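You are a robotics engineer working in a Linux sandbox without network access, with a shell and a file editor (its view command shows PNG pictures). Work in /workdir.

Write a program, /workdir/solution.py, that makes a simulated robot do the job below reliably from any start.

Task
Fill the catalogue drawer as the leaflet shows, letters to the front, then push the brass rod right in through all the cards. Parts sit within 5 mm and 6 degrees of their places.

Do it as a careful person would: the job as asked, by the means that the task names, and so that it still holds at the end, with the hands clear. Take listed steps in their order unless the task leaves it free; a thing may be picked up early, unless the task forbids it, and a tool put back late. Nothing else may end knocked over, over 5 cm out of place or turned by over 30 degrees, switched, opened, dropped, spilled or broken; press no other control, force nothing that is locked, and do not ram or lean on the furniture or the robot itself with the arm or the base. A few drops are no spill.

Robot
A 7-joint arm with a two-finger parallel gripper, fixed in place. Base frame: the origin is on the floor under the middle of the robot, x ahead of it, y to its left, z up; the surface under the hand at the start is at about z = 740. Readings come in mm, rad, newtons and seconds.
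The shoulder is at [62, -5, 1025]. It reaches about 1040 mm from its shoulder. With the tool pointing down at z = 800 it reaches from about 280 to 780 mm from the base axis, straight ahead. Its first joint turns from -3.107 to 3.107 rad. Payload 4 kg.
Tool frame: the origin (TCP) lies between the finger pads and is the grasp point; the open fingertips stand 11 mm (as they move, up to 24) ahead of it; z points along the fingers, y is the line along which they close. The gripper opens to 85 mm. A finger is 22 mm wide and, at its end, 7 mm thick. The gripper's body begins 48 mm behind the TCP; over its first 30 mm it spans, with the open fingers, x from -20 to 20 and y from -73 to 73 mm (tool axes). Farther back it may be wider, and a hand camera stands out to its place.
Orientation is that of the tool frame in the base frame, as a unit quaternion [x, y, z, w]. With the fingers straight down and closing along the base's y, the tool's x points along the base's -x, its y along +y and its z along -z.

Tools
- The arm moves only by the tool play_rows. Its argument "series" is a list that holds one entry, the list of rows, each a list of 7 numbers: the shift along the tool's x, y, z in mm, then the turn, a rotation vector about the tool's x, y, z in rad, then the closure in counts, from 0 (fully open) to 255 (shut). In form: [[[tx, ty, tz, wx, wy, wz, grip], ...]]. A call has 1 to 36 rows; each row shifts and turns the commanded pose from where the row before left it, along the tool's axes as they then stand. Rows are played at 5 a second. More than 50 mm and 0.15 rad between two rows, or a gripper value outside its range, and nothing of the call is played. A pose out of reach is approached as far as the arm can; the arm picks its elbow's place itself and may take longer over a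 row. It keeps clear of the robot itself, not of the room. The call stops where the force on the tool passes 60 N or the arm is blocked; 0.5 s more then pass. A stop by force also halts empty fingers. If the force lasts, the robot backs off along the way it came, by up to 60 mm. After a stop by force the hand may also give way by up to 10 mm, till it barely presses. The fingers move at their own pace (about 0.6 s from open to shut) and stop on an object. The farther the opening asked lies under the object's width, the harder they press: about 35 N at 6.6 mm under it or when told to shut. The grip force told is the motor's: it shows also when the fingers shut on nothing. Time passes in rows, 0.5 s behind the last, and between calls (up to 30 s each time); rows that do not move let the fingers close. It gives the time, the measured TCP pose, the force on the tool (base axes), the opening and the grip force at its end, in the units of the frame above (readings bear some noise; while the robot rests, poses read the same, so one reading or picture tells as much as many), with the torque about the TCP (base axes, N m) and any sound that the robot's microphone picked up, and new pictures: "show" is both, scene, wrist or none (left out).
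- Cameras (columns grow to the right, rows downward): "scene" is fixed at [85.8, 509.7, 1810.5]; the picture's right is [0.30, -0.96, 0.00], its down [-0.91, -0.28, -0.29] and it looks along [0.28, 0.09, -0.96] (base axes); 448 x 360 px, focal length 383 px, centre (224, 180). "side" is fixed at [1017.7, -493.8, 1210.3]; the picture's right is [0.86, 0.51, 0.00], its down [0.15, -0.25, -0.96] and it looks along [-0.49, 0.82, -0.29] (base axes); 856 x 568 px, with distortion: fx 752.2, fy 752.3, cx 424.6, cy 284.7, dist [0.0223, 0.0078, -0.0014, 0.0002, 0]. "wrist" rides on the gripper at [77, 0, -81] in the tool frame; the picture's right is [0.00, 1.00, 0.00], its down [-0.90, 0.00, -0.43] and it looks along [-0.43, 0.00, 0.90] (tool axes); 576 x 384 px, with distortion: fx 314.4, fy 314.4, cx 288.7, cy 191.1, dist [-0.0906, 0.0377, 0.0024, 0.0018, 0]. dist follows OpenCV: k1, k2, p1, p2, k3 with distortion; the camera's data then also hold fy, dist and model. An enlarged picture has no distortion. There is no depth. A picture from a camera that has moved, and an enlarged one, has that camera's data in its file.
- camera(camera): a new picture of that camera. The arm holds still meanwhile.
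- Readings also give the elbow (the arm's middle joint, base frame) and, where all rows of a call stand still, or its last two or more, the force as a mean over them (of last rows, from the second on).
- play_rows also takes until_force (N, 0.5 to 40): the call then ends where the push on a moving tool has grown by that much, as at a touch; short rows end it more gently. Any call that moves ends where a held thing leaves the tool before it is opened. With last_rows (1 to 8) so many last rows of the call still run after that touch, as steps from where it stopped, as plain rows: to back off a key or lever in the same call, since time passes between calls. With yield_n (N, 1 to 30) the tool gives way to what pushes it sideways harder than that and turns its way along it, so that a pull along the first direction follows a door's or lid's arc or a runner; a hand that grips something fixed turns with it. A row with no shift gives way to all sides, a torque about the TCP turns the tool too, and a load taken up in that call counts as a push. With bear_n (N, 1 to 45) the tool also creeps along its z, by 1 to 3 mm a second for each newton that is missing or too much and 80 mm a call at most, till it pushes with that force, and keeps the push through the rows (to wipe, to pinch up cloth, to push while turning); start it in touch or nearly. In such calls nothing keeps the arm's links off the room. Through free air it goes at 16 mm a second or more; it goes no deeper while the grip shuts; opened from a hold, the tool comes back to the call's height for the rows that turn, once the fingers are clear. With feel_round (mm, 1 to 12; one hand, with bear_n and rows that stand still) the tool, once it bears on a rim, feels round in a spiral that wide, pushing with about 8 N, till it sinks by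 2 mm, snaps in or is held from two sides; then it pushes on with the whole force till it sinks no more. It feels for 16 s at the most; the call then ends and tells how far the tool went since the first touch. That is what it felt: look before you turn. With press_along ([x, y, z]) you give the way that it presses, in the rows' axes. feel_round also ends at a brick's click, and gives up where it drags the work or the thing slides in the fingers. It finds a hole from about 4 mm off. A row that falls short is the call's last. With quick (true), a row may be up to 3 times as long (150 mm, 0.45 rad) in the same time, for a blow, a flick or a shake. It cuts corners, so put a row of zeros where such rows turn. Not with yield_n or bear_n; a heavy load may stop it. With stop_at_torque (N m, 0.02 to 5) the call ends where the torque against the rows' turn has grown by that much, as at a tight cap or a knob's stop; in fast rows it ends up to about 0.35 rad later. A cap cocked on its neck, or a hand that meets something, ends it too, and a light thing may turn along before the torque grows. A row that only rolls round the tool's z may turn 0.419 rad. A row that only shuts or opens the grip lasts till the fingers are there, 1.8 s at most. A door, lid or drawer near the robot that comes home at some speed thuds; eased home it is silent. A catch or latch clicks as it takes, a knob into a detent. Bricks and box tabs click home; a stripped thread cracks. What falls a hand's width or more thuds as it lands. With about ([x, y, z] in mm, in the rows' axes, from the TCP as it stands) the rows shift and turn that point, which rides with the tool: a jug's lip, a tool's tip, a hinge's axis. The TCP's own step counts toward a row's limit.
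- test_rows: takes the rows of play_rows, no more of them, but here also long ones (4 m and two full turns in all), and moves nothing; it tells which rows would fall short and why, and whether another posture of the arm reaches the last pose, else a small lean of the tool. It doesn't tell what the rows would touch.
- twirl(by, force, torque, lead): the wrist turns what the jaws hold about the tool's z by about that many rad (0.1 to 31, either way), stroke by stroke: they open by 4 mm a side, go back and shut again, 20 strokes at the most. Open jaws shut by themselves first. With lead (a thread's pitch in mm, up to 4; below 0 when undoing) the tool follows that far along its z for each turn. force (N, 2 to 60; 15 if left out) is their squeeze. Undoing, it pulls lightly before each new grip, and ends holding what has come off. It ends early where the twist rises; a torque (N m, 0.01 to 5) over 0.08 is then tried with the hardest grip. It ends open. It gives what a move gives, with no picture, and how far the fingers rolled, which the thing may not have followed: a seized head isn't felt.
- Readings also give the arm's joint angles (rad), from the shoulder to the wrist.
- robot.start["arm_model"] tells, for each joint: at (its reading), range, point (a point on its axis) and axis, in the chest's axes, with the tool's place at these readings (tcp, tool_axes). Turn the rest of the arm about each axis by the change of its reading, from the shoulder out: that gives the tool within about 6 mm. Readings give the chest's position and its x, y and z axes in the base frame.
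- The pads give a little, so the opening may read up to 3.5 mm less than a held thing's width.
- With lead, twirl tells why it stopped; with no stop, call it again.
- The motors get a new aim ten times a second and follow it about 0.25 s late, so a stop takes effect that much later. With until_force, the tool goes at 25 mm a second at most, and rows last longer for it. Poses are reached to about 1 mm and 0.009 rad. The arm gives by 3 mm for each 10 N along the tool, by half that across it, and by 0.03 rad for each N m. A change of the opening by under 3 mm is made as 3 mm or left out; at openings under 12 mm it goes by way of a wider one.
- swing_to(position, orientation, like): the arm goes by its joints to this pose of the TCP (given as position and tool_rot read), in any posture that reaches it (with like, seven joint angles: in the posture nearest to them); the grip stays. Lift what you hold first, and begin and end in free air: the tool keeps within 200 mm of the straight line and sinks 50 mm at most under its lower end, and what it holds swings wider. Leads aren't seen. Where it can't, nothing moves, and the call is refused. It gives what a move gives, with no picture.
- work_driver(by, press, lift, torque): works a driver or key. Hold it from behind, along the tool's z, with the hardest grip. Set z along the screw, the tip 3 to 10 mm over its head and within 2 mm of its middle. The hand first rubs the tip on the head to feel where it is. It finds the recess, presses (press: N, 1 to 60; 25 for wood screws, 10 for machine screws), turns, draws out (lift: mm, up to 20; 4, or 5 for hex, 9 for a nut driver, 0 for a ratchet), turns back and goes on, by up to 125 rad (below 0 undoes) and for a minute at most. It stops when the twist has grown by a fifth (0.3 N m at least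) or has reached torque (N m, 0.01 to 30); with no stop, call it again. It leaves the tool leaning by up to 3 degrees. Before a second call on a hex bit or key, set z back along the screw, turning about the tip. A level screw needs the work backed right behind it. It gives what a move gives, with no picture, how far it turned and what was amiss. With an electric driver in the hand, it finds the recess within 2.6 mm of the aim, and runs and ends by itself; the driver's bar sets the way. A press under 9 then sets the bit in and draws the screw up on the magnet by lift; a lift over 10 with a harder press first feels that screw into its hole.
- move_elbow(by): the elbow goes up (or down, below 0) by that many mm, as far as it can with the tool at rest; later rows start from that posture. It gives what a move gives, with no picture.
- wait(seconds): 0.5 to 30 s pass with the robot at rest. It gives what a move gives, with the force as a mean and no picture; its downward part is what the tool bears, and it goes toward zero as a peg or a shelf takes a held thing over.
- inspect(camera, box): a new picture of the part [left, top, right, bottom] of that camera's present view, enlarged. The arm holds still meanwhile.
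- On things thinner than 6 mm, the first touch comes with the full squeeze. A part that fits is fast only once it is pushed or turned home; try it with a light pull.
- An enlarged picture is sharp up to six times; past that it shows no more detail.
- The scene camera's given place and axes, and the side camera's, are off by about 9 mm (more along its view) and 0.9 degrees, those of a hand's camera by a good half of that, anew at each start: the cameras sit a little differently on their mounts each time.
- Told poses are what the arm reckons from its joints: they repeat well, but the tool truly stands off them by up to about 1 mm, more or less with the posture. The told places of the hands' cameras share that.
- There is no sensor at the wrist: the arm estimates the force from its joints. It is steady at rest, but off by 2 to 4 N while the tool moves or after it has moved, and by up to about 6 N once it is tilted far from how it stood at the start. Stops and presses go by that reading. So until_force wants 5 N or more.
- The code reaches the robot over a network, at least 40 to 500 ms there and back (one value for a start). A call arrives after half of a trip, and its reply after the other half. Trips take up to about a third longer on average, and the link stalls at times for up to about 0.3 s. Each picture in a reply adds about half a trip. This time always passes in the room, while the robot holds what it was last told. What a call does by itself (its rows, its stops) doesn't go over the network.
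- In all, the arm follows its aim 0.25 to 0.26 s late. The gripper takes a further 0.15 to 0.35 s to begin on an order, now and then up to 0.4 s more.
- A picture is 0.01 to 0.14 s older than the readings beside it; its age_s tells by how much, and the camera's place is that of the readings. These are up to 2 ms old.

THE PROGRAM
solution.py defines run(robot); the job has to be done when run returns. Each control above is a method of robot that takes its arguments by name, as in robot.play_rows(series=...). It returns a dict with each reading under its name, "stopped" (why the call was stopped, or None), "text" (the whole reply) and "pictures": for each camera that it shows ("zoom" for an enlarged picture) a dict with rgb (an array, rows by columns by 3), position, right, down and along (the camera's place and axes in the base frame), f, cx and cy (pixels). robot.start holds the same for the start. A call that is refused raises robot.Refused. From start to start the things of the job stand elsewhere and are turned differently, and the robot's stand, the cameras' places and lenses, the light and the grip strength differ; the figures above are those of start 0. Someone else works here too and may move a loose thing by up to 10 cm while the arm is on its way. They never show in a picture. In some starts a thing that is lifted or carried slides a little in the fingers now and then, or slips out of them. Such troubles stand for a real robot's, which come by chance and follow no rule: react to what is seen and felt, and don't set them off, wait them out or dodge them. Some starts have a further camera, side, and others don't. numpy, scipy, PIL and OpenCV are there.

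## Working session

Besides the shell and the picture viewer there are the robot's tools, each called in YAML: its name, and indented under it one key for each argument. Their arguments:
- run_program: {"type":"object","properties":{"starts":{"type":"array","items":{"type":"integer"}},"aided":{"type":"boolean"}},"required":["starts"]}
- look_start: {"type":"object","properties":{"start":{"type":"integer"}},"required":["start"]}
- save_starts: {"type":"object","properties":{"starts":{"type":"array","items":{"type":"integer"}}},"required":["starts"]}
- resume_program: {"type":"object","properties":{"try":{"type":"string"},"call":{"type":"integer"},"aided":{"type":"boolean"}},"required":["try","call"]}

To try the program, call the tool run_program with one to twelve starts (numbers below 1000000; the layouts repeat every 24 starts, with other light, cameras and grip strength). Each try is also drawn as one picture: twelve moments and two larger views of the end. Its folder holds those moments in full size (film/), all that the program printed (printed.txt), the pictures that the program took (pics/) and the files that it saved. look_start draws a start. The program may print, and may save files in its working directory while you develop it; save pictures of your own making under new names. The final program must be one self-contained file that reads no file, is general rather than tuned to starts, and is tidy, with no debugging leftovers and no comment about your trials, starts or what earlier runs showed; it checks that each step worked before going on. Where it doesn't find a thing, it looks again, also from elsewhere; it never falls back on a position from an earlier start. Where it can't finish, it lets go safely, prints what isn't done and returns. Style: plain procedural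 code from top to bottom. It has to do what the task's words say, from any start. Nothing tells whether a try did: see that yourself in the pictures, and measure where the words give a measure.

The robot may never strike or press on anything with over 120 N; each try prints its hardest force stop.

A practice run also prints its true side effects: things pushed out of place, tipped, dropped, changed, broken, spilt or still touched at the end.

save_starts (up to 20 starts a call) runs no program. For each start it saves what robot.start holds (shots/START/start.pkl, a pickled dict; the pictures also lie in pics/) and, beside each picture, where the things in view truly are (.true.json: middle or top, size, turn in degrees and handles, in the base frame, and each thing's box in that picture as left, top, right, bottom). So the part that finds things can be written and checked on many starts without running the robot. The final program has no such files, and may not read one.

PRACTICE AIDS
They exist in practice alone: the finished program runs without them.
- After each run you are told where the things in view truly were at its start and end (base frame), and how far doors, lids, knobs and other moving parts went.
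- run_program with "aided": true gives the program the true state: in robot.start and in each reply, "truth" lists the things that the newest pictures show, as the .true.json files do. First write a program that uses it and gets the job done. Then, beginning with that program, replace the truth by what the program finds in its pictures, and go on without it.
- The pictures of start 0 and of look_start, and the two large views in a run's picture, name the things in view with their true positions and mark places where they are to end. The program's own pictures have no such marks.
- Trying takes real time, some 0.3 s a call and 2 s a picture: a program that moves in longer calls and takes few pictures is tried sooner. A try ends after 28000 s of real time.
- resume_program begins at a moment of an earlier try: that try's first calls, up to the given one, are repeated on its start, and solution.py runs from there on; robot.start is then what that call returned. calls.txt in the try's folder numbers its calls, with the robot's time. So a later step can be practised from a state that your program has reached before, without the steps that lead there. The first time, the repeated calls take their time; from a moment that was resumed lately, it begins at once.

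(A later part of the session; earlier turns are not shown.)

View /workdir/pics/m0.png

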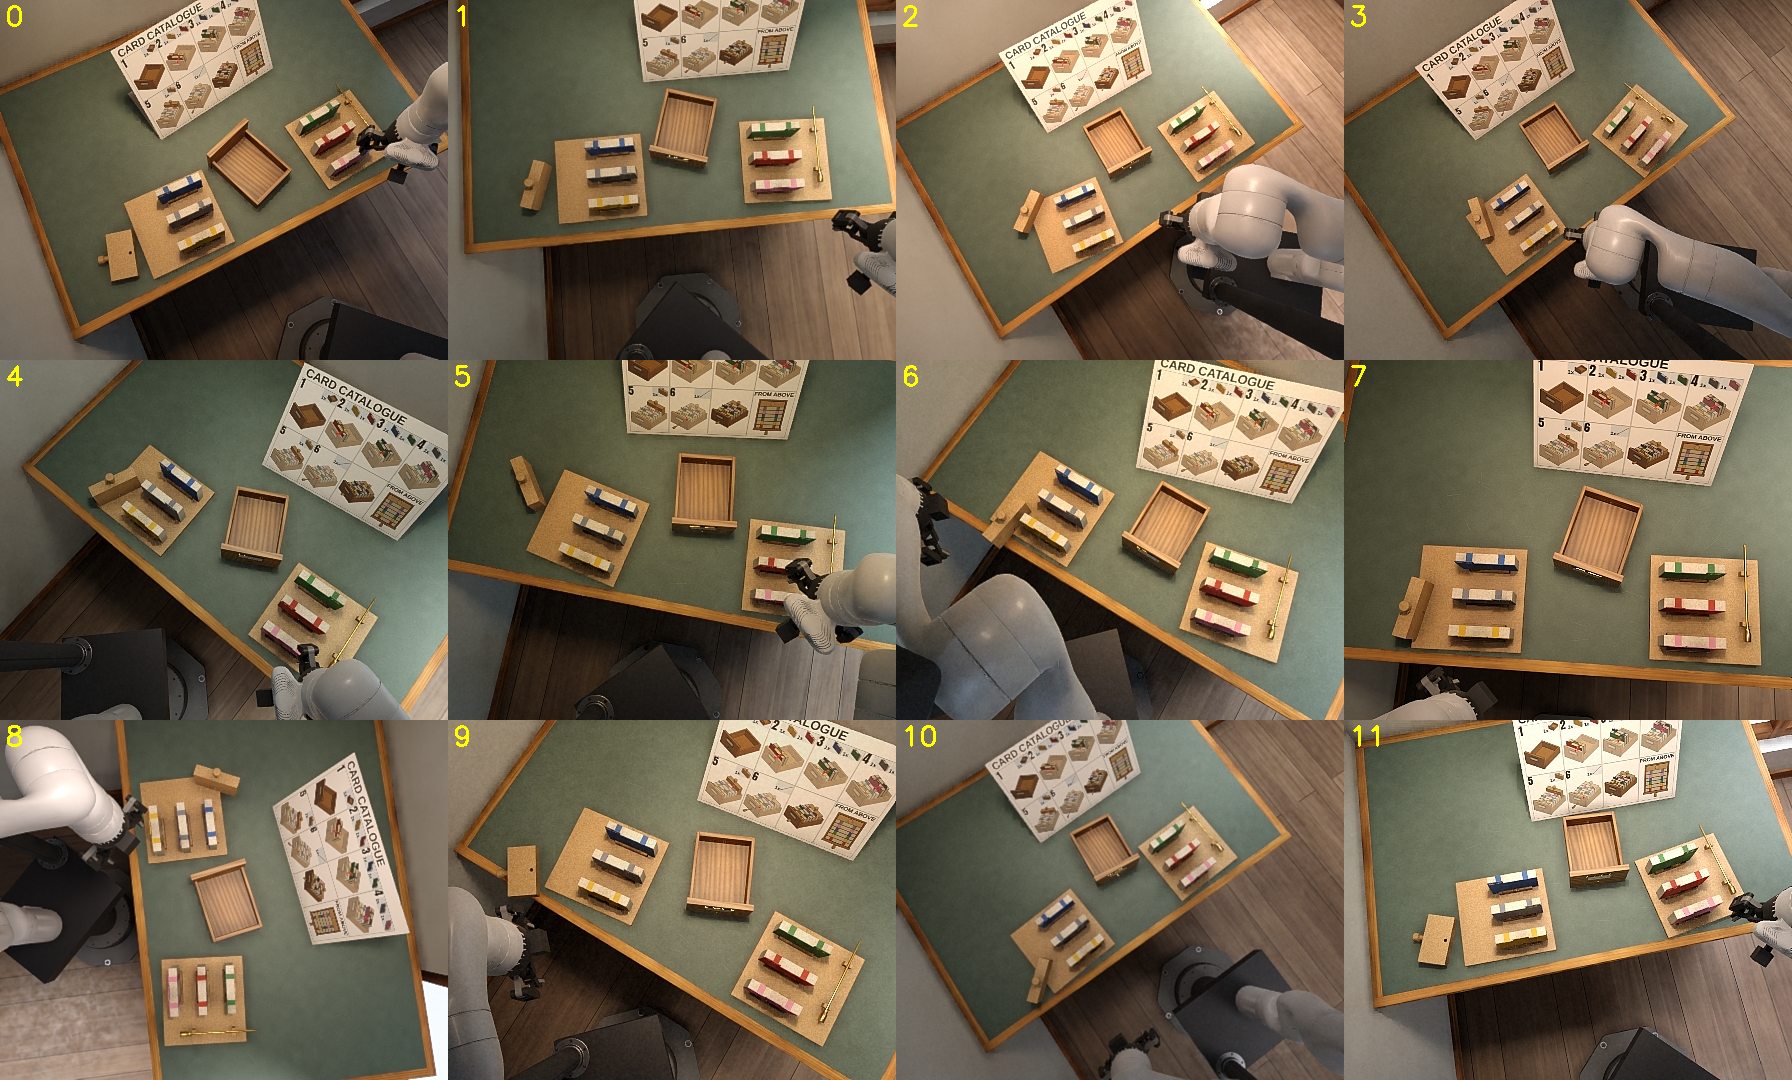

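View /workdir/pics/m1.png

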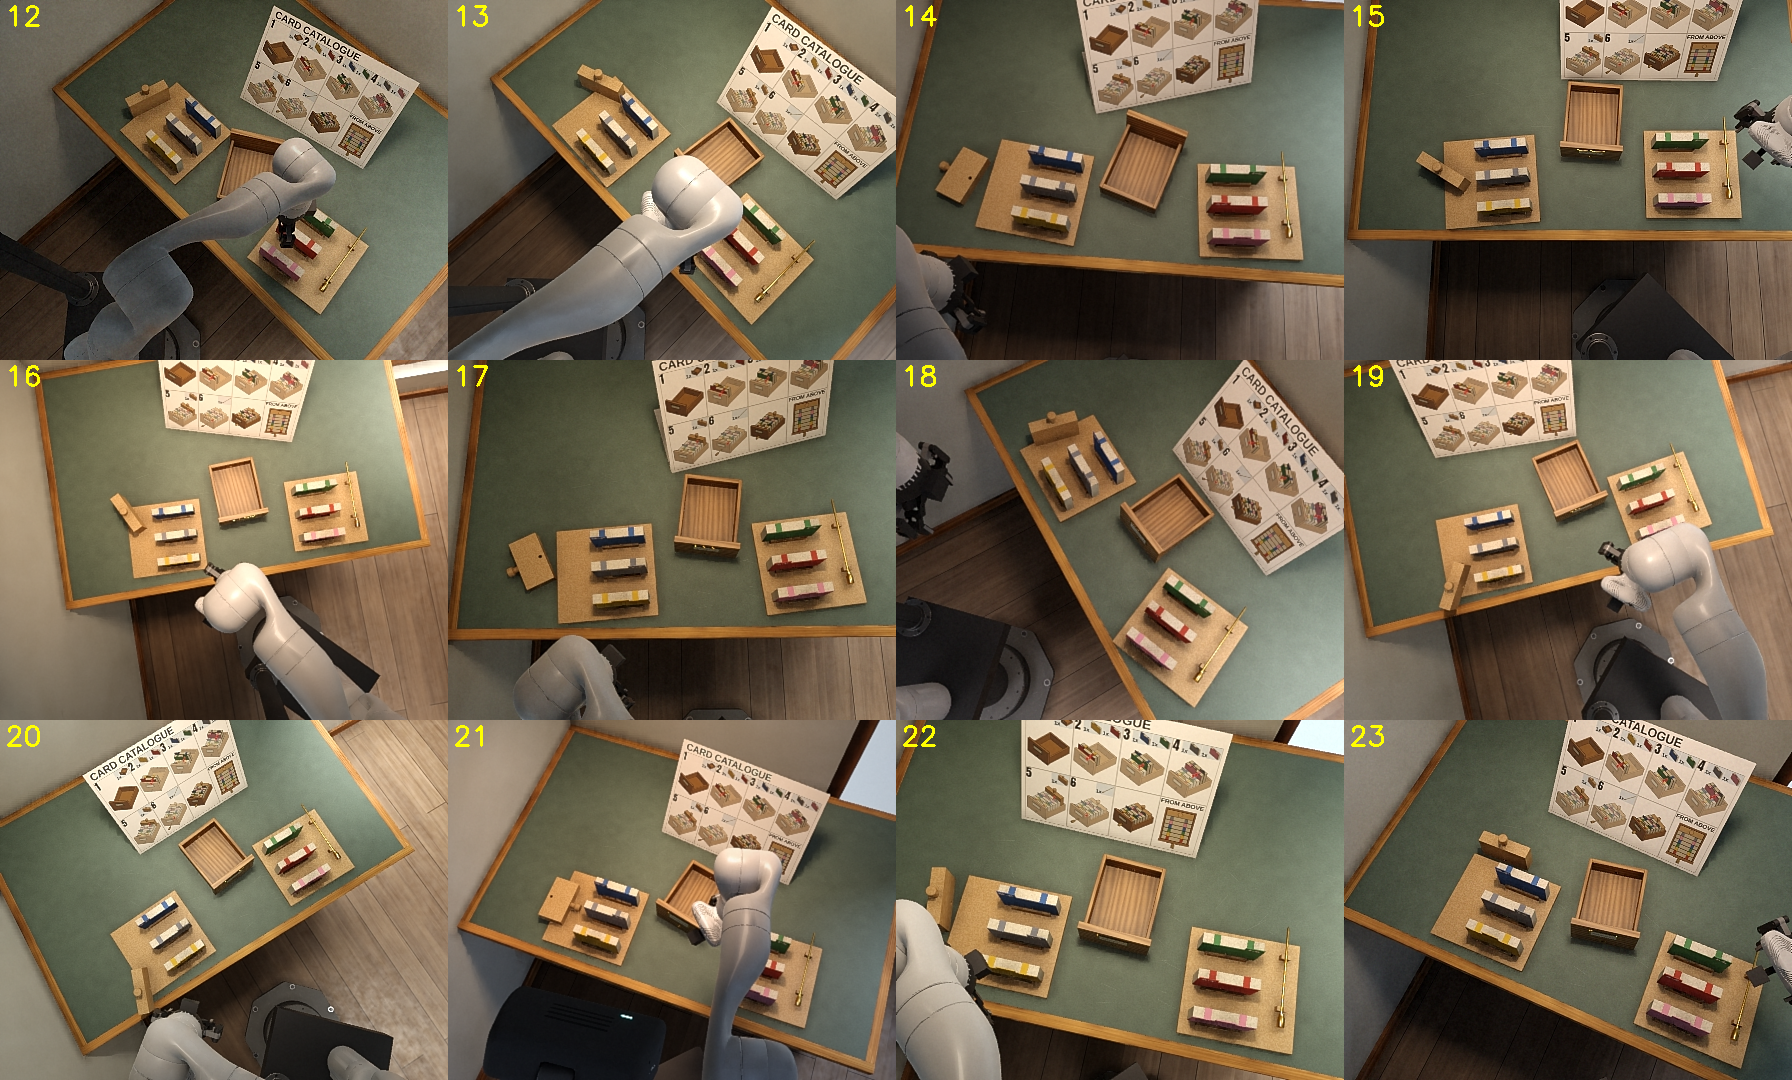

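```bash
cd /workdir; cat > t1.py <<'E'
import pickle, json, numpy as np, glob, cv2
for s in range(24):
    d=pickle.load(open(f'shots/{s}/start.pkl','rb'))
    t={x['name']:x for x in json.load(open(f'shots/{s}/pics/000_scene.true.json'))['things']}
    f=lambda n:(tuple(int(v) for v in t[n]['centre']),int(t[n]['yaw']),t[n]['tilt'])
    print(s,'D',f('catalogue drawer'),'F',f('follower block'),'R',f('brass rod')[:2],[int(t[c+' card pack']['yaw']) for c in 'pink red green yellow grey blue'.split()], len(d['pictures']))
E
python t1.py
```

```text
0 D ((442, 554, 789), 154, 0) F ((91, 819, 755), 30, 90) R ((710, 303, 768), -41) [-41, -41, -41, -47, -47, -47] 3
1 D ((499, 464, 789), -63, 0) F ((123, 668, 790), -154, 0) R ((698, 159, 768), -48) [-48, -48, -48, -45, -45, -45] 3
2 D ((343, 583, 789), -50, 0) F ((68, 800, 802), -11, 0) R ((520, 259, 768), -45) [-45, -45, -45, -56, -56, -56] 3
3 D ((429, 578, 789), -48, 0) F ((135, 756, 802), -151, 0) R ((598, 278, 768), -33) [-33, -33, -33, -45, -45, -45] 3
4 D ((431, 453, 789), -17, 0) F ((69, 594, 802), -158, 0) R ((635, 156, 768), -42) [-42, -42, -42, -44, -44, -44] 3
5 D ((461, 462, 789), -38, 0) F ((110, 728, 790), 79, 0) R ((628, 154, 768), -42) [-42, -42, -42, -57, -57, -57] 3
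6 D ((345, 427, 789), -45, 0) F ((-38, 529, 802), 39, 0) R ((565, 194, 768), -34) [-34, -34, -34, -46, -46, -46] 3
7 D ((537, 457, 789), -61, 0) F ((128, 597, 802), -146, 0) R ((693, 153, 768), -44) [-44, -44, -44, -44, -44, -44] 3
8 D ((428, 372, 789), -124, 0) F ((192, 622, 802), 21, 0) R ((632, 74, 768), -49) [-49, -49, -49, -45, -45, -45] 3
9 D ((395, 503, 789), -21, 0) F ((-93, 635, 755), 80, 90) R ((598, 190, 768), -44) [-44, -44, -44, -38, -38, -38] 3
10 D ((715, 103, 789), -95, 0) F ((486, 487, 802), 131, 0) R ((599, -207, 768), -87) [-87, -87, -87, -86, -86, -86] 3
11 D ((486, 577, 789), -49, 0) F ((45, 791, 755), 26, 90) R ((649, 284, 768), -36) [-36, -36, -36, -46, -46, -46] 3
12 D ((390, 487, 789), 166, 0) F ((96, 714, 802), 30, 0) R ((638, 250, 768), -38) [-38, -38, -38, -45, -45, -45] 3
13 D ((447, 532, 789), -51, 0) F ((124, 737, 802), -25, 0) R ((611, 248, 768), -46) [-46, -46, -46, -47, -47, -47] 3
14 D ((476, 511, 789), 116, 0) F ((127, 793, 755), 23, 90) R ((689, 235, 768), -43) [-43, -43, -43, -52, -52, -52] 3
15 D ((341, 584, 789), -49, 0) F ((-22, 749, 802), -77, 0) R ((513, 276, 768), -45) [-45, -45, -45, -40, -40, -40] 3
16 D ((379, 581, 789), -43, 0) F ((123, 813, 802), -108, 0) R ((585, 273, 768), -46) [-46, -46, -46, -47, -47, -47] 3
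17 D ((483, 568, 789), -52, 0) F ((83, 803, 755), -109, 90) R ((661, 295, 768), -38) [-38, -38, -38, -41, -41, -41] 3
18 D ((479, 578, 789), -39, 0) F ((130, 734, 802), 33, 0) R ((674, 305, 768), -23) [-23, -23, -23, -45, -45, -45] 3
19 D ((459, 590, 789), -36, 0) F ((46, 699, 802), 15, 0) R ((641, 312, 768), -40) [-40, -40, -40, -47, -47, -47] 3
20 D ((568, 508, 789), -38, 0) F ((124, 611, 802), -154, 0) R ((725, 206, 768), -45) [-45, -45, -45, -41, -41, -41] 3
21 D ((336, 580, 789), -58, 0) F ((-10, 734, 767), 45, 90) R ((513, 269, 768), -44) [-44, -44, -44, -45, -45, -45] 3
22 D ((321, 507, 789), -48, 0) F ((-10, 727, 790), 57, 0) R ((519, 190, 768), -44) [-44, -44, -44, -45, -45, -45] 3
23 D ((322, 566, 789), -35, 0) F ((136, 786, 790), 136, 0) R ((515, 261, 768), -44) [-44, -44, -44, -44, -44, -44] 3
```

look_start:
  start: 7

```text
time: 0.0
position: [162.0, 339.6, 1093.3]
tool_rot: [0.0, 1.0, 0.0, 0.0]
wrist_force: [0.0, 0.0, 0.0]
torque: [0.0, 0.0, 0.0]
width: 85.3
grip_force: 0.1
joint angles: [1.271, 0.101, -0.005, 1.597, 0.0, 1.442, 1.866]
elbow: [77.9, 39.1, 1443.1]
chest position: [-0.0, -0.1, 1024.9]
chest axes: [[1.0, 0.0002, 0.0], [-0.0002, 1.0, 0.0], [0.0, 0.0, 1.0]]
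pictures: runs/003_start7/pics/000_scene.png, runs/003_start7/pics/000_wrist.png, runs/003_start7/pics/000_side.png
```

```bash
cd /workdir; mkdir -p dev; cat > dev/base.py <<'E'
import numpy as np, cv2
from scipy.spatial.transform import Rotation as Rot
S={}
def upd(r):
    S['r']=r; S['p']=np.array(r['position'],float); S['R']=Rot.from_quat(r['tool_rot']).as_matrix()
    return r
def rows_to(p0,R0,p1,R1,grip,step=45,turn=0.14):
    rv=Rot.from_matrix(R0.T@R1).as_rotvec()
    n=int(max(1,np.ceil(np.linalg.norm(p1-p0)/step),np.ceil(np.linalg.norm(rv)/turn)))
    out=[];R=R0
    for i in range(n):
        out.append(list(R.T@(p1-p0)/n)+list(rv/n)+[grip]); R=R@Rot.from_rotvec(rv/n).as_matrix()
    return [[float(v) for v in r] for r in out]
def go(robot,p,R,grip=0,step=45,show=None,**kw):
    rows=rows_to(S['p'],S['R'],np.array(p,float),R,grip,step)
    for i in range(0,len(rows),36):
        k=dict(kw)
        if show and i+36>=len(rows): k['show']=show
        r=upd(robot.play_rows(series=[rows[i:i+36]],**k))
        if r['stopped']: print('stopped',r['stopped']); break
    return r
def down(yaw,pitch=0):
    # yaw: direction of tool -x in base ; pitch>0 tips the fingers toward it
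    return Rot.from_euler('z',yaw,degrees=True).as_matrix()@Rot.from_euler('y',-pitch,degrees=True).as_matrix()@np.diag([-1.,1,-1])
def proj(c,P):
    d=np.array(P,float)-c['position']; z=d@c['along']
    return np.stack([c['cx']+c['f']*(d@c['right'])/z,c['cy']+c['f']*(d@c['down'])/z],-1)
E
cat dev/base.py > solution.py; cat >> solution.py <<'E'
def run(robot):
    upd(robot.start)
    T={t['name']:t for t in robot.start['truth']}
    print(T)
    r=robot.inspect(camera='scene',box=[185,0,415,135])
    print({k:v for k,v in r['pictures']['zoom'].items() if k!='rgb'},r['pictures']['zoom']['rgb'].shape)
    r=robot.inspect(camera='scene',box=[340,65,400,125])
    print({k:v for k,v in r['pictures']['zoom'].items() if k!='rgb'},r['pictures']['zoom']['rgb'].shape)
    D=np.array(T['catalogue drawer']['centre'])
    r=go(robot,[D[0],D[1],1020],down(42,35),show='wrist')
    print(r['text'])
    robot.inspect(camera='wrist',box=[100,0,476,250])
    r=go(robot,[D[0]-130,D[1]-110,920],down(35,25),show='wrist')
    robot.inspect(camera='wrist',box=[100,0,476,250])
    r=go(robot,[D[0]+50,D[1]+30,950],down(35,-20),show='wrist')
    robot.inspect(camera='wrist',box=[100,0,476,250])
    print(r['text'])
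E
```

```text
(no output)
```

run_program:
  starts: [7]
  aided: true

```text
start 7: the program ran to its end; ended at 8 s after 8 calls; force stops 0; side effects: none; picture: runs/004_start7/film.png
truly, at the start (base frame, mm): catalogue drawer middle [537.0, 457.0, 789.0], turned -61.0 degrees; red card pack middle [575.0, 212.0, 797.0], turned -44.0 degrees; yellow card pack middle [207.0, 462.0, 797.0], turned -44.0 degrees; green card pack middle [627.0, 266.0, 797.0], turned -44.0 degrees; blue card pack middle [311.0, 570.0, 797.0], turned -44.0 degrees; pink card pack middle [522.0, 158.0, 797.0], turned -44.0 degrees; grey card pack middle [259.0, 516.0, 797.0], turned -44.0 degrees; follower block middle [128.0, 597.0, 802.0], turned -146.0 degrees; brass rod middle [693.0, 153.0, 768.0], turned -44.0 degrees; card board middle [230.0, 543.0, 755.0], turned -44.0 degrees
truly, at the end (base frame, mm): catalogue drawer middle [537.0, 457.0, 789.0], turned -61.0 degrees; red card pack middle [575.0, 212.0, 797.0], turned -44.0 degrees; yellow card pack middle [207.0, 462.0, 797.0], turned -44.0 degrees; green card pack middle [627.0, 266.0, 797.0], turned -44.0 degrees; blue card pack middle [311.0, 570.0, 797.0], turned -44.0 degrees; pink card pack middle [522.0, 158.0, 797.0], turned -44.0 degrees; grey card pack middle [259.0, 516.0, 797.0], turned -44.0 degrees; follower block middle [128.0, 597.0, 802.0], turned -146.0 degrees; brass rod middle [693.0, 153.0, 768.0], turned -44.0 degrees; catalogue leaflet middle [749.0, 597.0, 873.0], turned -48.0 degrees; card and rod board middle [603.0, 184.0, 756.0], turned -44.0 degrees; card board middle [230.0, 543.0, 755.0], turned -44.0 degrees
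5.0, 22.0, 91.0], 'yaw': -44.0, 'tilt': 0, 'foot_top_z': [752.0, 843.0]}, 'blue card pack': {'name': 'blue card pack', 'centre': [311.0, 570.0, 797.0], 'size': [125.0, 22.0, 91.0], 'yaw': -44.0, 'tilt': 0, 'foot_top_z': [752.0, 843.0]}, 'pink card pack': {'name': 'pink card pack', 'centre': [522.0, 158.0, 797.0], 'size': [125.0, 22.0, 91.0], 'yaw': -44.0, 'tilt': 0, 'foot_top_z': [752.0, 843.0]}, 'grey card pack': {'name': 'grey card pack', 'centre': [259.0, 516.0, 797.0], 'size': [125.0, 22.0, 91.0], 'yaw': -44.0, 'tilt': 0, 'foot_top_z': [752.0, 843.0]}, 'follower block': {'name': 'follower block', 'centre': [128.0, 597.0, 802.0], 'size': [125.0, 30.0, 100.0], 'yaw': -146.0, 'tilt': 0, 'foot_top_z': [752.0, 852.0]}, 'brass rod': {'name': 'brass rod', 'centre': [693.0, 153.0, 768.0], 'size': [16.0, 16.0, 216.0], 'yaw': -44.0, 'tilt': 90, 'foot_top_z': [759.0, 778.0]}, 'card board': {'name': 'card board', 'centre': [230.0, 543.0, 755.0], 'size': [240.0, 230.0, 30.0], 'yaw': -44.0, 'tilt': 0, 'foot_top_z': [740.0, 770.0]}}
{'position': array([ 326.1,  306.4, 1799.1]), 'right': array([ 0.7426, -0.6697,  0.    ]), 'down': array([-0.6533, -0.7245, -0.2199]), 'along': array([ 0.1472,  0.1633, -0.9755]), 'f': 926.2, 'cx': 76.0, 'cy': 350.6, 'age_s': 0.017} (360, 448, 3)
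{'position': array([ 326.1,  306.4, 1799.1]), 'right': array([ 0.7426, -0.6697,  0.    ]), 'down': array([-0.6533, -0.7245, -0.2199]), 'along': array([ 0.1472,  0.1633, -0.9755]), 'f': 2853.1, 'cx': -652.0, 'cy': 690.0, 'age_s': 0.023} (360, 448, 3)
time: 2.7
position: [536.3, 456.9, 1020.5]
tool_rot: [-0.343, 0.891, 0.106, 0.278]
wrist_force: [2.3, -1.8, 0.1]
torque: [0.21, 0.23, 0.14]
width: 85.3
grip_force: 0.0
joint angles: [0.674, 0.49, -0.155, 1.484, 0.192, 0.576, 2.96]
elbow: [218.0, 119.0, 1395.9]
joints allow a turn about the tool's z of: [6.283, -0.698]
chest position: [-0.1, -0.1, 1024.9]
chest axes: [[1.0, 0.0, 0.0001], [0.0, 1.0, 0.0], [-0.0001, 0.0, 1.0]]
time: 7.8
position: [539.2, 448.7, 940.9]
tool_rot: [-0.3, 0.952, -0.021, -0.063]
wrist_force: [-2.2, -1.0, 1.6]
torque: [0.25, -0.31, 0.02]
width: 85.3
grip_force: 0.0
joint angles: [0.726, 1.183, -0.202, 0.192, 0.171, 1.901, 2.981]
elbow: [355.0, 253.9, 1185.1]
out of reach, approached as far as the arm can: row 5 (row 5: the arm is stretched; short by 24.0 mm and 0.087 rad)
joints allow a turn about the tool's z of: [5.934, 0.0]
chest position: [-0.0, -0.1, 1024.9]
chest axes: [[1.0, 0.0, 0.0], [0.0, 1.0, 0.0], [0.0, 0.0, 1.0]]
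```

```bash
cd /workdir; ls -R runs/004_start7; cat runs/004_start7/calls.txt; cat > dev/mont.py <<'E'
import sys,cv2,numpy as np
out=sys.argv[1]; cols=int(sys.argv[2]); sc=float(sys.argv[3]); fs=sys.argv[4:]
ims=[cv2.imread(f) for f in fs]
ims=[cv2.resize(i,None,fx=sc,fy=sc,interpolation=cv2.INTER_CUBIC if sc>1 else cv2.INTER_AREA) for i in ims]
H=max(i.shape[0] for i in ims);W=max(i.shape[1] for i in ims)
rows=-(-len(ims)//cols)
M=np.zeros((rows*H,cols*W,3),np.uint8)
for k,i in enumerate(ims):
    M[k//cols*H:k//cols*H+i.shape[0],k%cols*W:k%cols*W+i.shape[1]]=i
    cv2.putText(M,fs[k].split('/')[-1][:-4],(k%cols*W+3,k//cols*H+14),0,0.5,(0,255,255),1)
cv2.imwrite(out,M)
E
python dev/mont.py pics/a.png 3 1 runs/004_start7/pics/00[1-9]*.png
```

```text
runs/004_start7:
calls.txt
film
film.png
pics
printed.txt
solution.py

runs/004_start7/film:
00_0s.png
01_0s.png
02_0s.png
03_8s.png
04_8s.png
05_8s.png
06_8s.png
07_8s.png
08_8s.png
09_8s.png
10_8s.png
11_8s.png

runs/004_start7/pics:
000_scene.json
000_scene.png
000_side.json
000_side.png
000_wrist.json
000_wrist.png
001_zoom.json
001_zoom.png
002_zoom.json
002_zoom.png
003_wrist.json
003_wrist.png
004_zoom.json
004_zoom.png
005_wrist.json
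005_wrist.png
006_zoom.json
006_zoom.png
007_wrist.json
007_wrist.png
009_zoom.json
009_zoom.png
1 0.1 s inspect
2 0.2 s inspect
3 2.7 s play_rows
4 2.8 s inspect
5 4.7 s play_rows
6 4.8 s inspect
7 7.8 s play_rows
8 7.9 s inspect
```

View /workdir/pics/a.png

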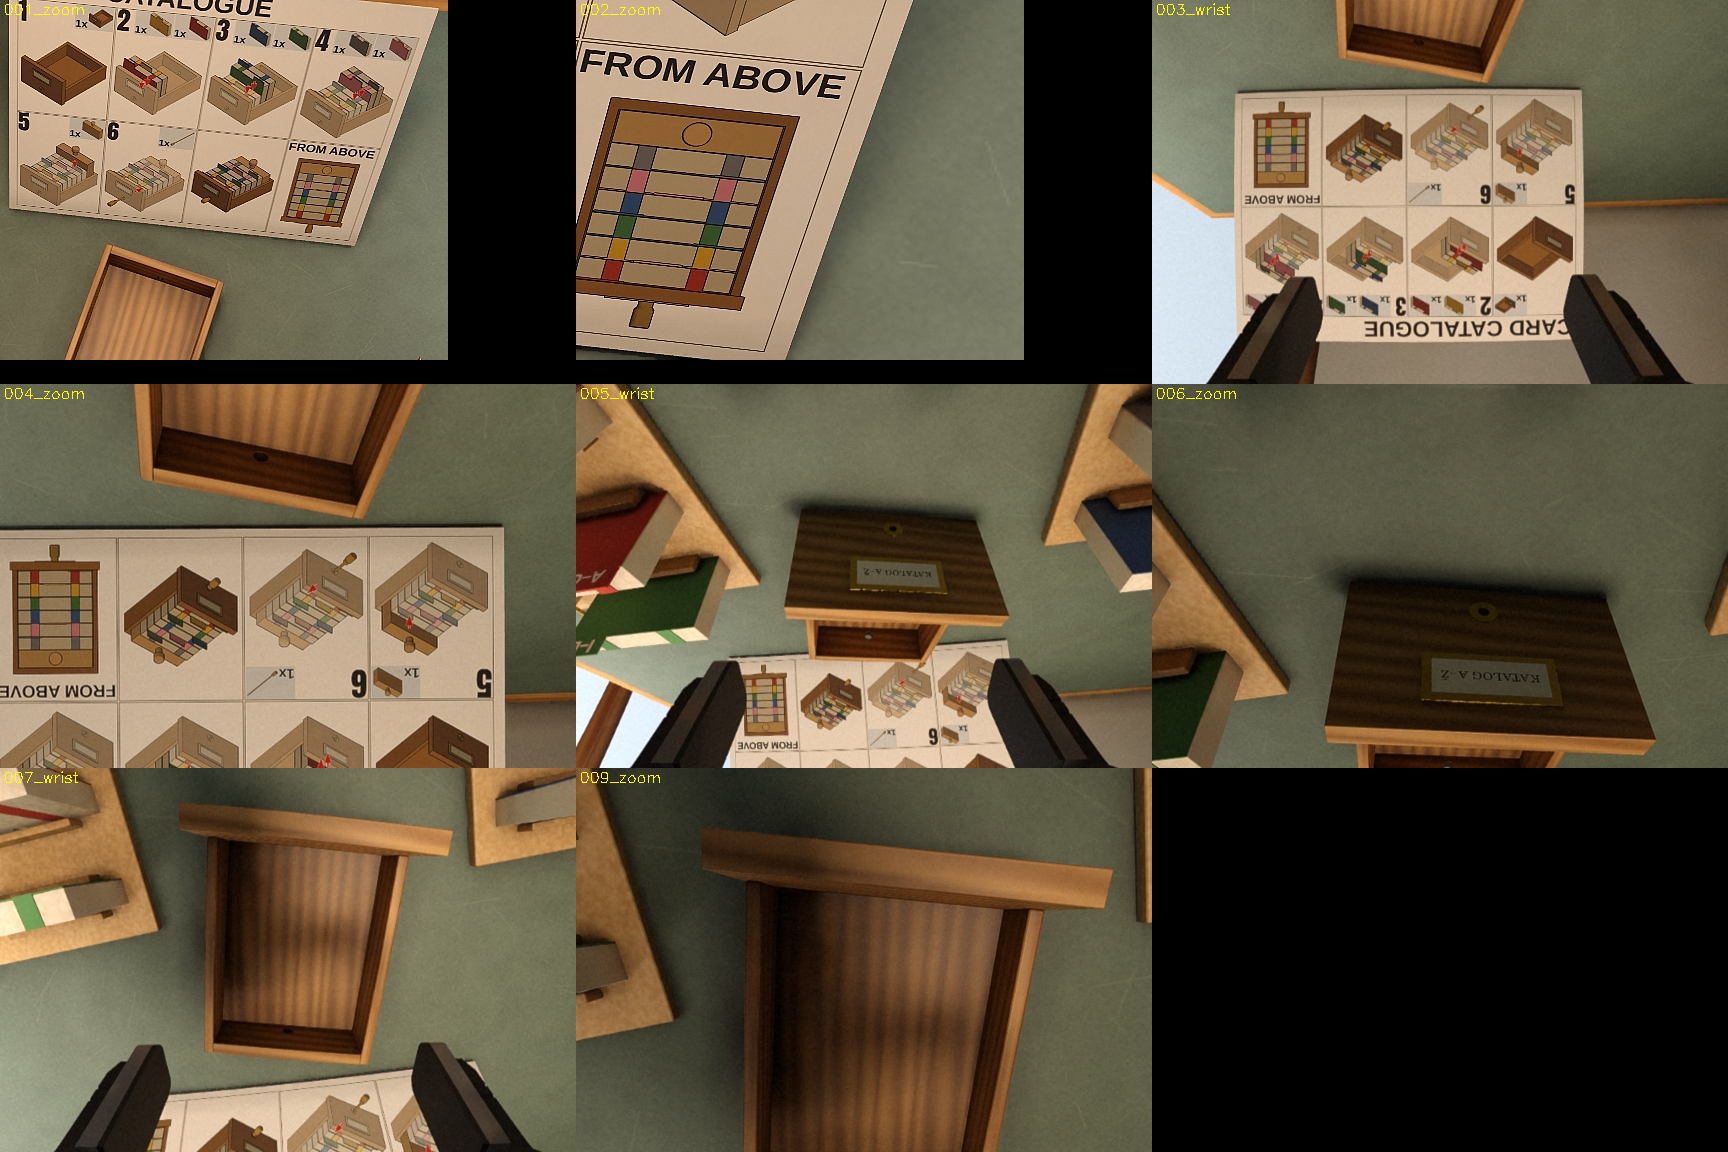

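```bash
cd /workdir; cat >> dev/base.py <<'E'
CP=np.array([77,0,-81.]); CA=np.array([-0.4305,0,0.9025])
def view(robot,tgt,az,el,dist,zooms=(2.5,),grip=0):
    # camera looks at tgt along azimuth az, el degrees below horizontal
    R=down(az,(90-el)-25.5)
    p=np.array(tgt,float)-dist*(R@CA)-R@CP
    hi=max(S['p'][2],p[2],930)
    if np.linalg.norm(p[:2]-S['p'][:2])>60:
        go(robot,[*S['p'][:2],hi],S['R'],grip)
        go(robot,[*p[:2],hi],R,grip)
    r=go(robot,p,R,grip)
    print('view',tgt,az,el,np.round(p),r['position'],[l for l in r['text'].split('\n') if 'reach' in l])
    for z in zooms: robot.inspect(camera='wrist',box=[288-288/z,192-192/z,288+288/z,192+192/z])
def zoom(robot,cam,P,z):
    c=robot.start['pictures'][cam]; H,W=c['rgb'].shape[:2]
    u,v=proj(c,P); u=np.clip(u,W/2/z,W-W/2/z); v=np.clip(v,H/2/z,H-H/2/z)
    return robot.inspect(camera=cam,box=[float(x) for x in(u-W/2/z,v-H/2/z,u+W/2/z,v+H/2/z)])
E
cat dev/base.py > solution.py; cat >> solution.py <<'E'
def run(robot):
    upd(robot.start)
    T={t['name']:np.array(t['centre']) for t in robot.start['truth']}
    zoom(robot,'side',T['red card pack'],4)
    zoom(robot,'side',T['brass rod'],4)
    zoom(robot,'side',T['catalogue drawer'],4)
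    zoom(robot,'side',T['follower block'],6)
    view(robot,T['pink card pack'],46,30,260,(2.2,))
    view(robot,T['pink card pack'],46,90,260,(2.2,))
    view(robot,T['red card pack'],46,90,260,(1.2,))
    view(robot,T['brass rod'],-44,90,260,(1.3,))
    view(robot,T['brass rod'],-44,55,260,(1.3,))
    view(robot,T['yellow card pack'],46,30,260,(2.2,))
    view(robot,T['follower block'],124,40,290,(2,))
    view(robot,T['follower block'],124,90,290,(2,))
E
```

```text
(no output)
```

run_program:
  starts: [7]
  aided: true

```text
start 7: the program ran to its end; ended at 33 s after 36 calls; force stops 0; side effects: none; picture: runs/005_start7/film.png
truly, at the start (base frame, mm): catalogue drawer middle [537.0, 457.0, 789.0], turned -61.0 degrees; red card pack middle [575.0, 212.0, 797.0], turned -44.0 degrees; yellow card pack middle [207.0, 462.0, 797.0], turned -44.0 degrees; green card pack middle [627.0, 266.0, 797.0], turned -44.0 degrees; blue card pack middle [311.0, 570.0, 797.0], turned -44.0 degrees; pink card pack middle [522.0, 158.0, 797.0], turned -44.0 degrees; grey card pack middle [259.0, 516.0, 797.0], turned -44.0 degrees; follower block middle [128.0, 597.0, 802.0], turned -146.0 degrees; brass rod middle [693.0, 153.0, 768.0], turned -44.0 degrees; card board middle [230.0, 543.0, 755.0], turned -44.0 degrees
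truly, at the end (base frame, mm): catalogue drawer middle [537.0, 457.0, 789.0], turned -61.0 degrees; red card pack middle [575.0, 212.0, 797.0], turned -44.0 degrees; yellow card pack middle [207.0, 462.0, 797.0], turned -44.0 degrees; green card pack middle [627.0, 266.0, 797.0], turned -44.0 degrees; blue card pack middle [311.0, 570.0, 797.0], turned -44.0 degrees; pink card pack middle [522.0, 158.0, 797.0], turned -44.0 degrees; grey card pack middle [259.0, 516.0, 797.0], turned -44.0 degrees; follower block middle [128.0, 597.0, 802.0], turned -146.0 degrees; brass rod middle [693.0, 153.0, 768.0], turned -44.0 degrees; card board middle [230.0, 543.0, 755.0], turned -44.0 degrees
view [522. 158. 797.] 46 30 [442.  75. 904.] [442.2, 74.1, 903.1] []
view [522. 158. 797.] 46 90 [546. 183. 951.] [536.5, 171.5, 950.6] ['out of reach, approached as far as the arm can: row 1 (row 1: joint 1, 6 at its end (1 is at the shoulder); short by 15.0 mm and 0.105 rad)']
view [575. 212. 797.] 46 90 [599. 237. 951.] [536.4, 171.5, 950.5] ['out of reach, approached as far as the arm can: row 1 (row 1: joint 1, 6 at its end (1 is at the shoulder); short by 30.0 mm and 0.035 rad)']
view [693. 153. 768.] -44 90 [718. 129. 922.] [564.6, 162.2, 946.4] ['out of reach, approached as far as the arm can: row 2 (row 2: joint 1, 6 at its end (1 is at the shoulder); short by 17.0 mm and 0.122 rad)']
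view [693. 153. 768.] -44 55 [650. 195. 914.] [650.4, 195.0, 913.8] []
view [207. 462. 797.] 46 30 [127. 379. 904.] [356.9, 298.1, 929.8] ['out of reach, approached as far as the arm can: row 1 (row 1: joint 1 at its end (1 is at the shoulder); short by 39.0 mm and 0.105 rad)']
view [128. 597. 802.] 124 40 [194. 499. 947.] [285.9, 387.7, 948.2] ['out of reach, approached as far as the arm can: row 1 (row 1: joint 1 at its end (1 is at the shoulder); short by 14.0 mm and 0.105 rad)']
view [128. 597. 802.] 124 90 [109. 626. 986.] [279.6, 398.7, 987.2] ['out of reach, approached as far as the arm can: row 1 (row 1: joint 1 at its end (1 is at the shoulder); short by 28.0 mm and 0.14 rad)']
```

```bash
cd /workdir; ls runs/005_start7/pics/*.png; python dev/mont.py pics/a.png 2 1 runs/005_start7/pics/00[1-4]*.png;  python dev/mont.py pics/b.png 3 1 $(ls runs/005_start7/pics/*zoom.png | tail -n +5| head -6)
```

```text
runs/005_start7/pics/000_scene.png
runs/005_start7/pics/000_side.png
runs/005_start7/pics/000_wrist.png
runs/005_start7/pics/001_zoom.png
runs/005_start7/pics/002_zoom.png
runs/005_start7/pics/003_zoom.png
runs/005_start7/pics/004_zoom.png
runs/005_start7/pics/009_zoom.png
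runs/005_start7/pics/014_zoom.png
runs/005_start7/pics/018_zoom.png
runs/005_start7/pics/023_zoom.png
runs/005_start7/pics/027_zoom.png
runs/005_start7/pics/032_zoom.png
runs/005_start7/pics/037_zoom.png
runs/005_start7/pics/041_zoom.png
```

View /workdir/pics/a.png

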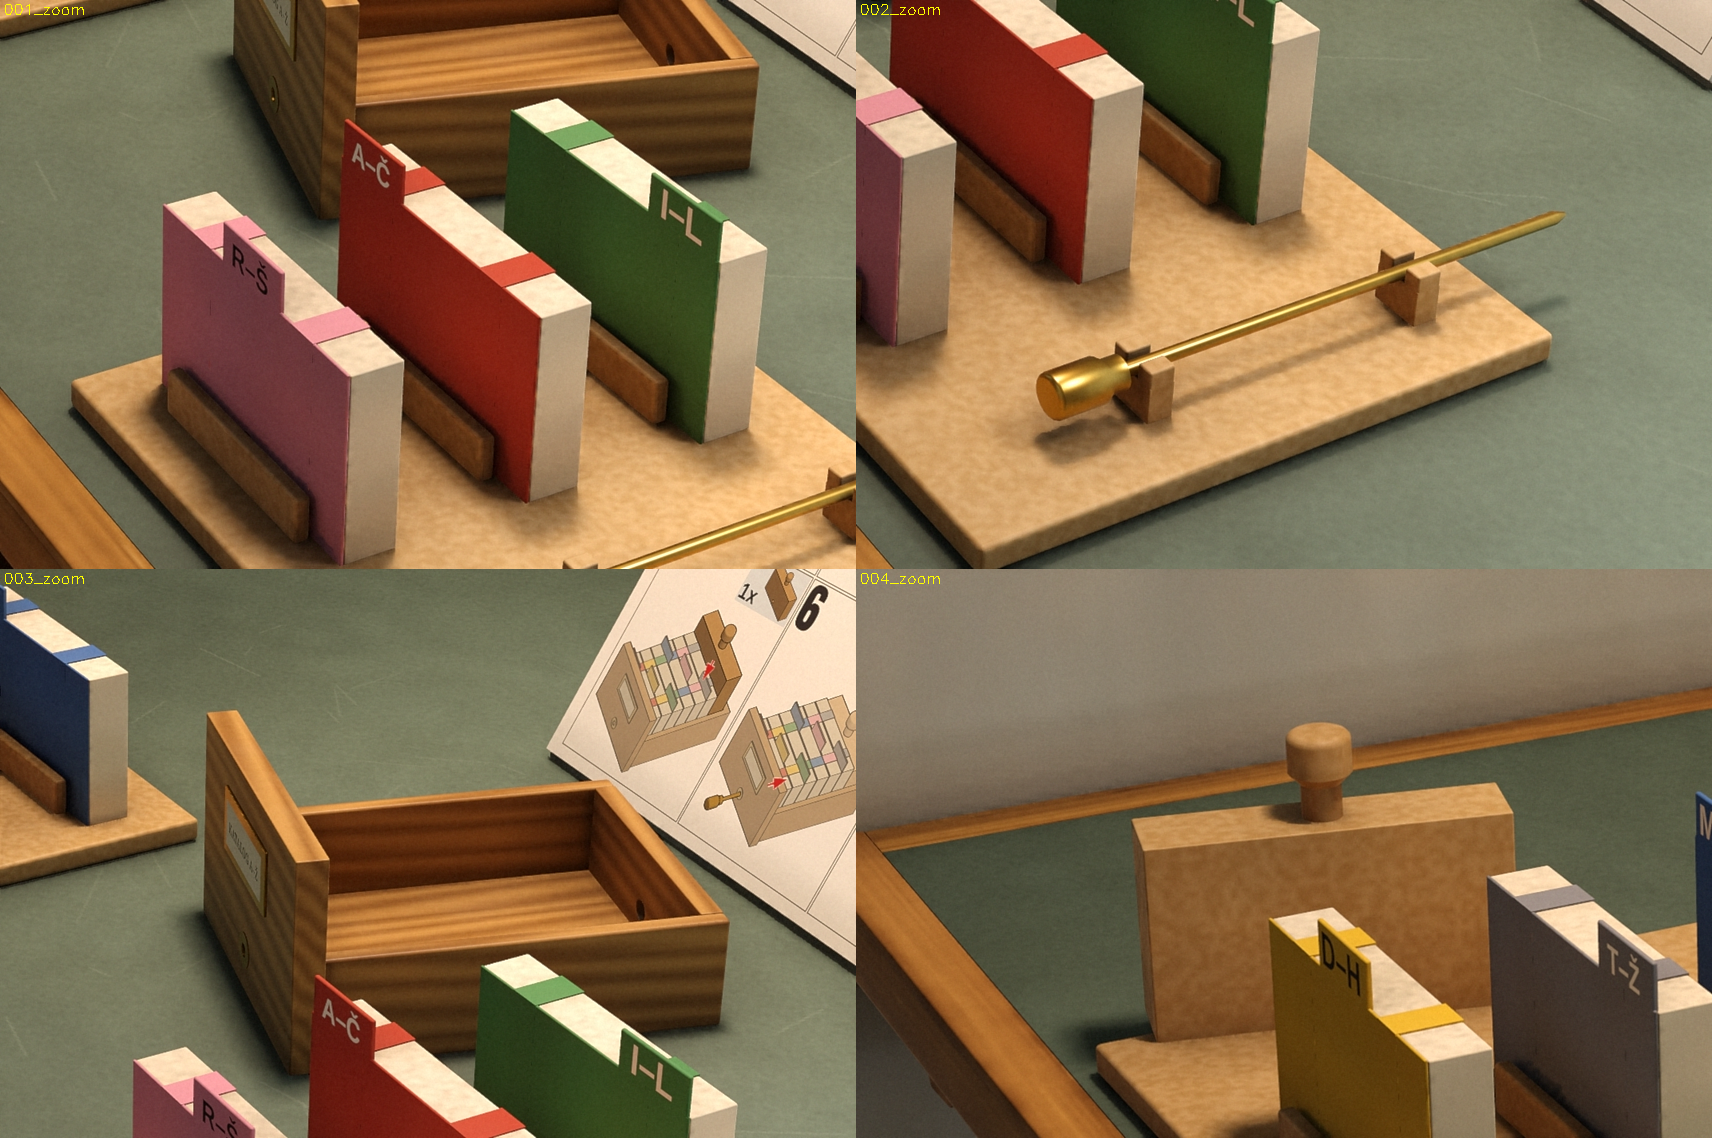

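View /workdir/pics/b.png

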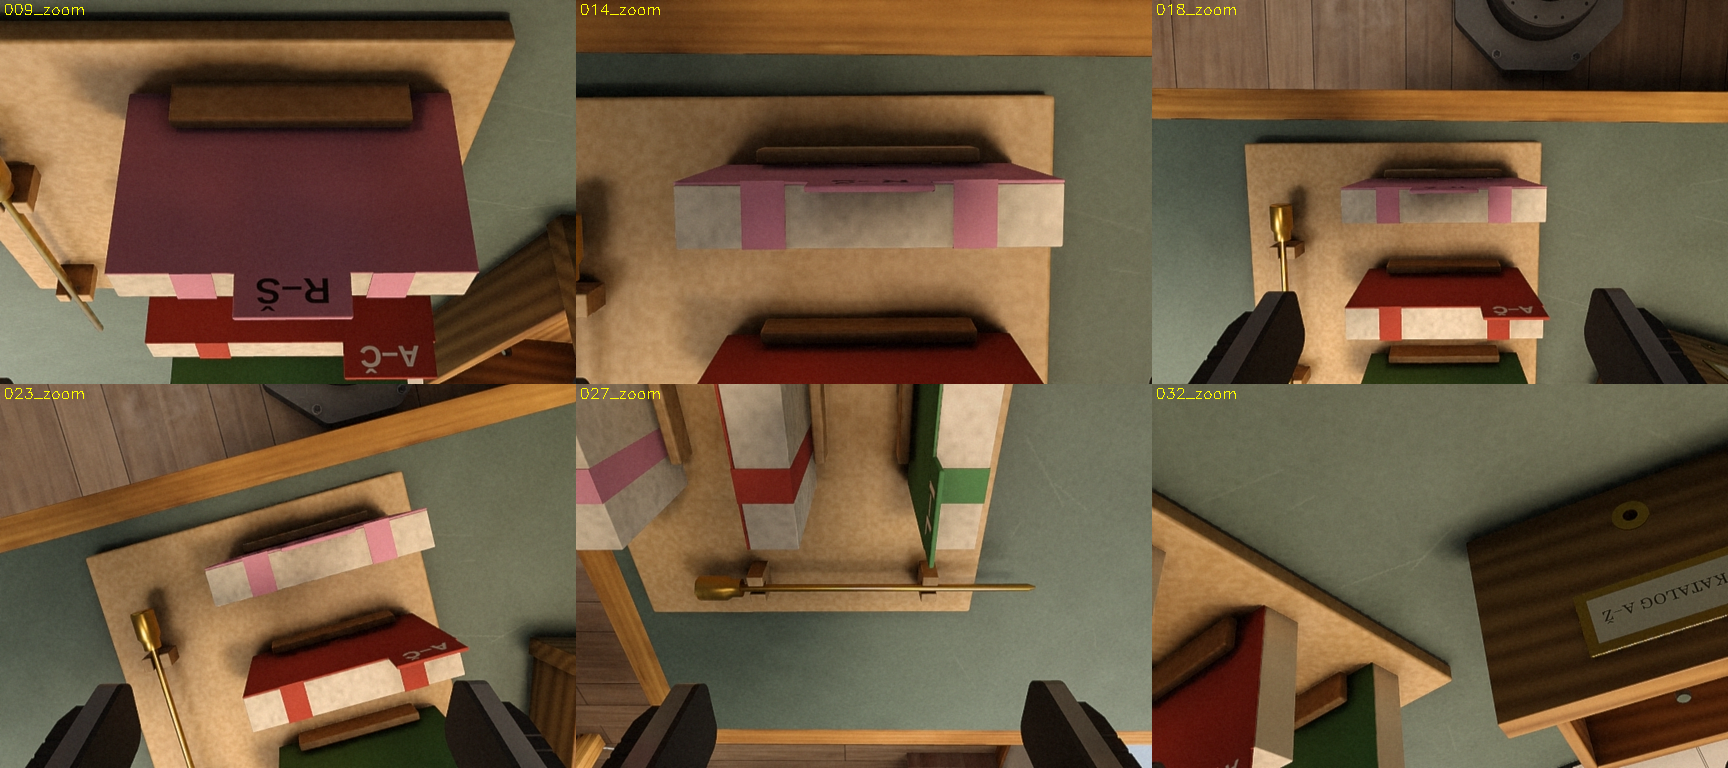

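```bash
cd /workdir; cat > dev/base.py <<'E'
import numpy as np, cv2
from scipy.spatial.transform import Rotation as Rot
S={}
FLIP=np.diag([-1.,1,-1])
def rz(a): return Rot.from_euler('z',a,degrees=True).as_matrix()
def upd(r):
    S['r']=r; S['p']=np.array(r['position'],float); S['R']=Rot.from_quat(r['tool_rot']).as_matrix(); S['q']=np.array(r['joint angles'])
    return r
def az(p): return np.degrees(np.arctan2(p[1],p[0]-60))
def split(R):
    z=R[:,2]; ax=np.cross([0,0,-1.],z); s=np.linalg.norm(ax)
    sw=ax/s*np.arctan2(s,-z[2]) if s>1e-9 else np.zeros(3)
    M=Rot.from_rotvec(-sw).as_matrix()@R@FLIP
    return sw,np.degrees(np.arctan2(M[1,0],M[0,0]))
def near(a,ref): return ref+(a-ref+180)%360-180
def rows_to(p1,R1,grip,step=45,turn=0.14,side=None):
    p0,R0=S['p'],S['R']
    s0,y0=split(R0); s1,y1=split(R1)
    y0=near(y0,az(p0)+np.degrees(S['q'][6])-180)
    ya=near(y1,y0)
    y1=ya if abs(ya-(az(p1)-180))<190 else near(y1,az(p1)-180)
    n=int(max(1,np.ceil(np.linalg.norm(p1-p0)/step),np.ceil((np.linalg.norm(s1-s0)+abs(np.radians(y1-y0)))/turn)))
    out=[];R=R0
    for i in range(1,n+1):
        t=i/n
        Rn=Rot.from_rotvec(s0+(s1-s0)*t).as_matrix()@rz(y0+(y1-y0)*t)@FLIP
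        out.append(list(R.T@(p1-p0)/n)+list(Rot.from_matrix(R.T@Rn).as_rotvec())+[grip]); R=Rn
    return [[float(v) for v in r] for r in out]
def go(robot,p,R,grip=None,step=45,show=None,**kw):
    if grip is None: grip=S.get('g',0)
    S['g']=grip
    rows=rows_to(np.array(p,float),R,grip,step)
    for i in range(0,len(rows),36):
        k=dict(kw)
        if show and i+36>=len(rows): k['show']=show
        r=upd(robot.play_rows(series=[rows[i:i+36]],**k))
        for l in r['text'].split('\n'):
            if 'reach' in l: print(l)
        if r['stopped']: print('stopped',r['stopped']); break
    return r
def down(yaw,pitch=0):
    return rz(yaw)@Rot.from_euler('y',-pitch,degrees=True).as_matrix()@FLIP
def proj(c,P):
    d=np.array(P,float)-c['position']; z=d@c['along']
    return np.stack([c['cx']+c['f']*(d@c['right'])/z,c['cy']+c['f']*(d@c['down'])/z],-1)
CP=np.array([77,0,-81.]); CA=np.array([-0.4305,0,0.9025])
def rep(tag,p=None,R=None):
    r=S['r']; e=''
    if p is not None: e=f"err {np.round(S['p']-p,1)} {np.round(np.degrees(Rot.from_matrix(S['R']@R.T).as_rotvec()),2)}"
    print(tag,r['position'],'w',r['width'],'F',r['wrist_force'],'q',np.round(S['q'],2),e)
def view(robot,tgt,a,el,dist,zooms=(2.5,),grip=None):
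    R=down(a,(90-el)-25.5)
    p=np.array(tgt,float)-dist*(R@CA)-R@CP
    r=go(robot,p,R,grip)
    rep('view',p,R)
    for z in zooms: robot.inspect(camera='wrist',box=[288-288/z,192-192/z,288+288/z,192+192/z])
def zoom(robot,cam,P,z):
    c=robot.start['pictures'][cam]; H,W=c['rgb'].shape[:2]
    u,v=proj(c,P); u=np.clip(u,W/2/z,W-W/2/z); v=np.clip(v,H/2/z,H-H/2/z)
    return robot.inspect(camera=cam,box=[float(x) for x in(u-W/2/z,v-H/2/z,u+W/2/z,v+H/2/z)])
E
cat dev/base.py > solution.py; cat >> solution.py <<'E'
def run(robot):
    upd(robot.start)
    T={t['name']:np.array(t['centre']) for t in robot.start['truth']}
    D=T['catalogue drawer']
    for a,el,d in ((29,62,330),(-16,62,330),(-61,62,330),(-110,66,330),(-151,66,330),(-195,66,330),(-241,62,330),(-286,55,330),(-320,45,330)):
        view(robot,D,a,el,d,(1.35,))
    c=robot.start['pictures']['side']
    P=np.array([600,150,1040.]); a=az(P-c['position']+[60,0,0])
    for yaw,g in((a-360,0),(a-360,190),(a-360,255),(a-270,255)):
        go(robot,P,down(yaw),g); r=upd(robot.play_rows(series=[[[0,0,0,0,0,0,g]]*3]))
        rep('grip',P,down(yaw))
        zoom(robot,'side',P+[0,0,65],2.6)
    print(r['text'])
    for g in (240,220,200,180,150,120,100,80,50,20):
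        r=upd(robot.play_rows(series=[[[0,0,0,0,0,0,g]]])); print(g,r['width'],r['grip_force'],r['position'],r['time'])
E
```

```text
(no output)
```

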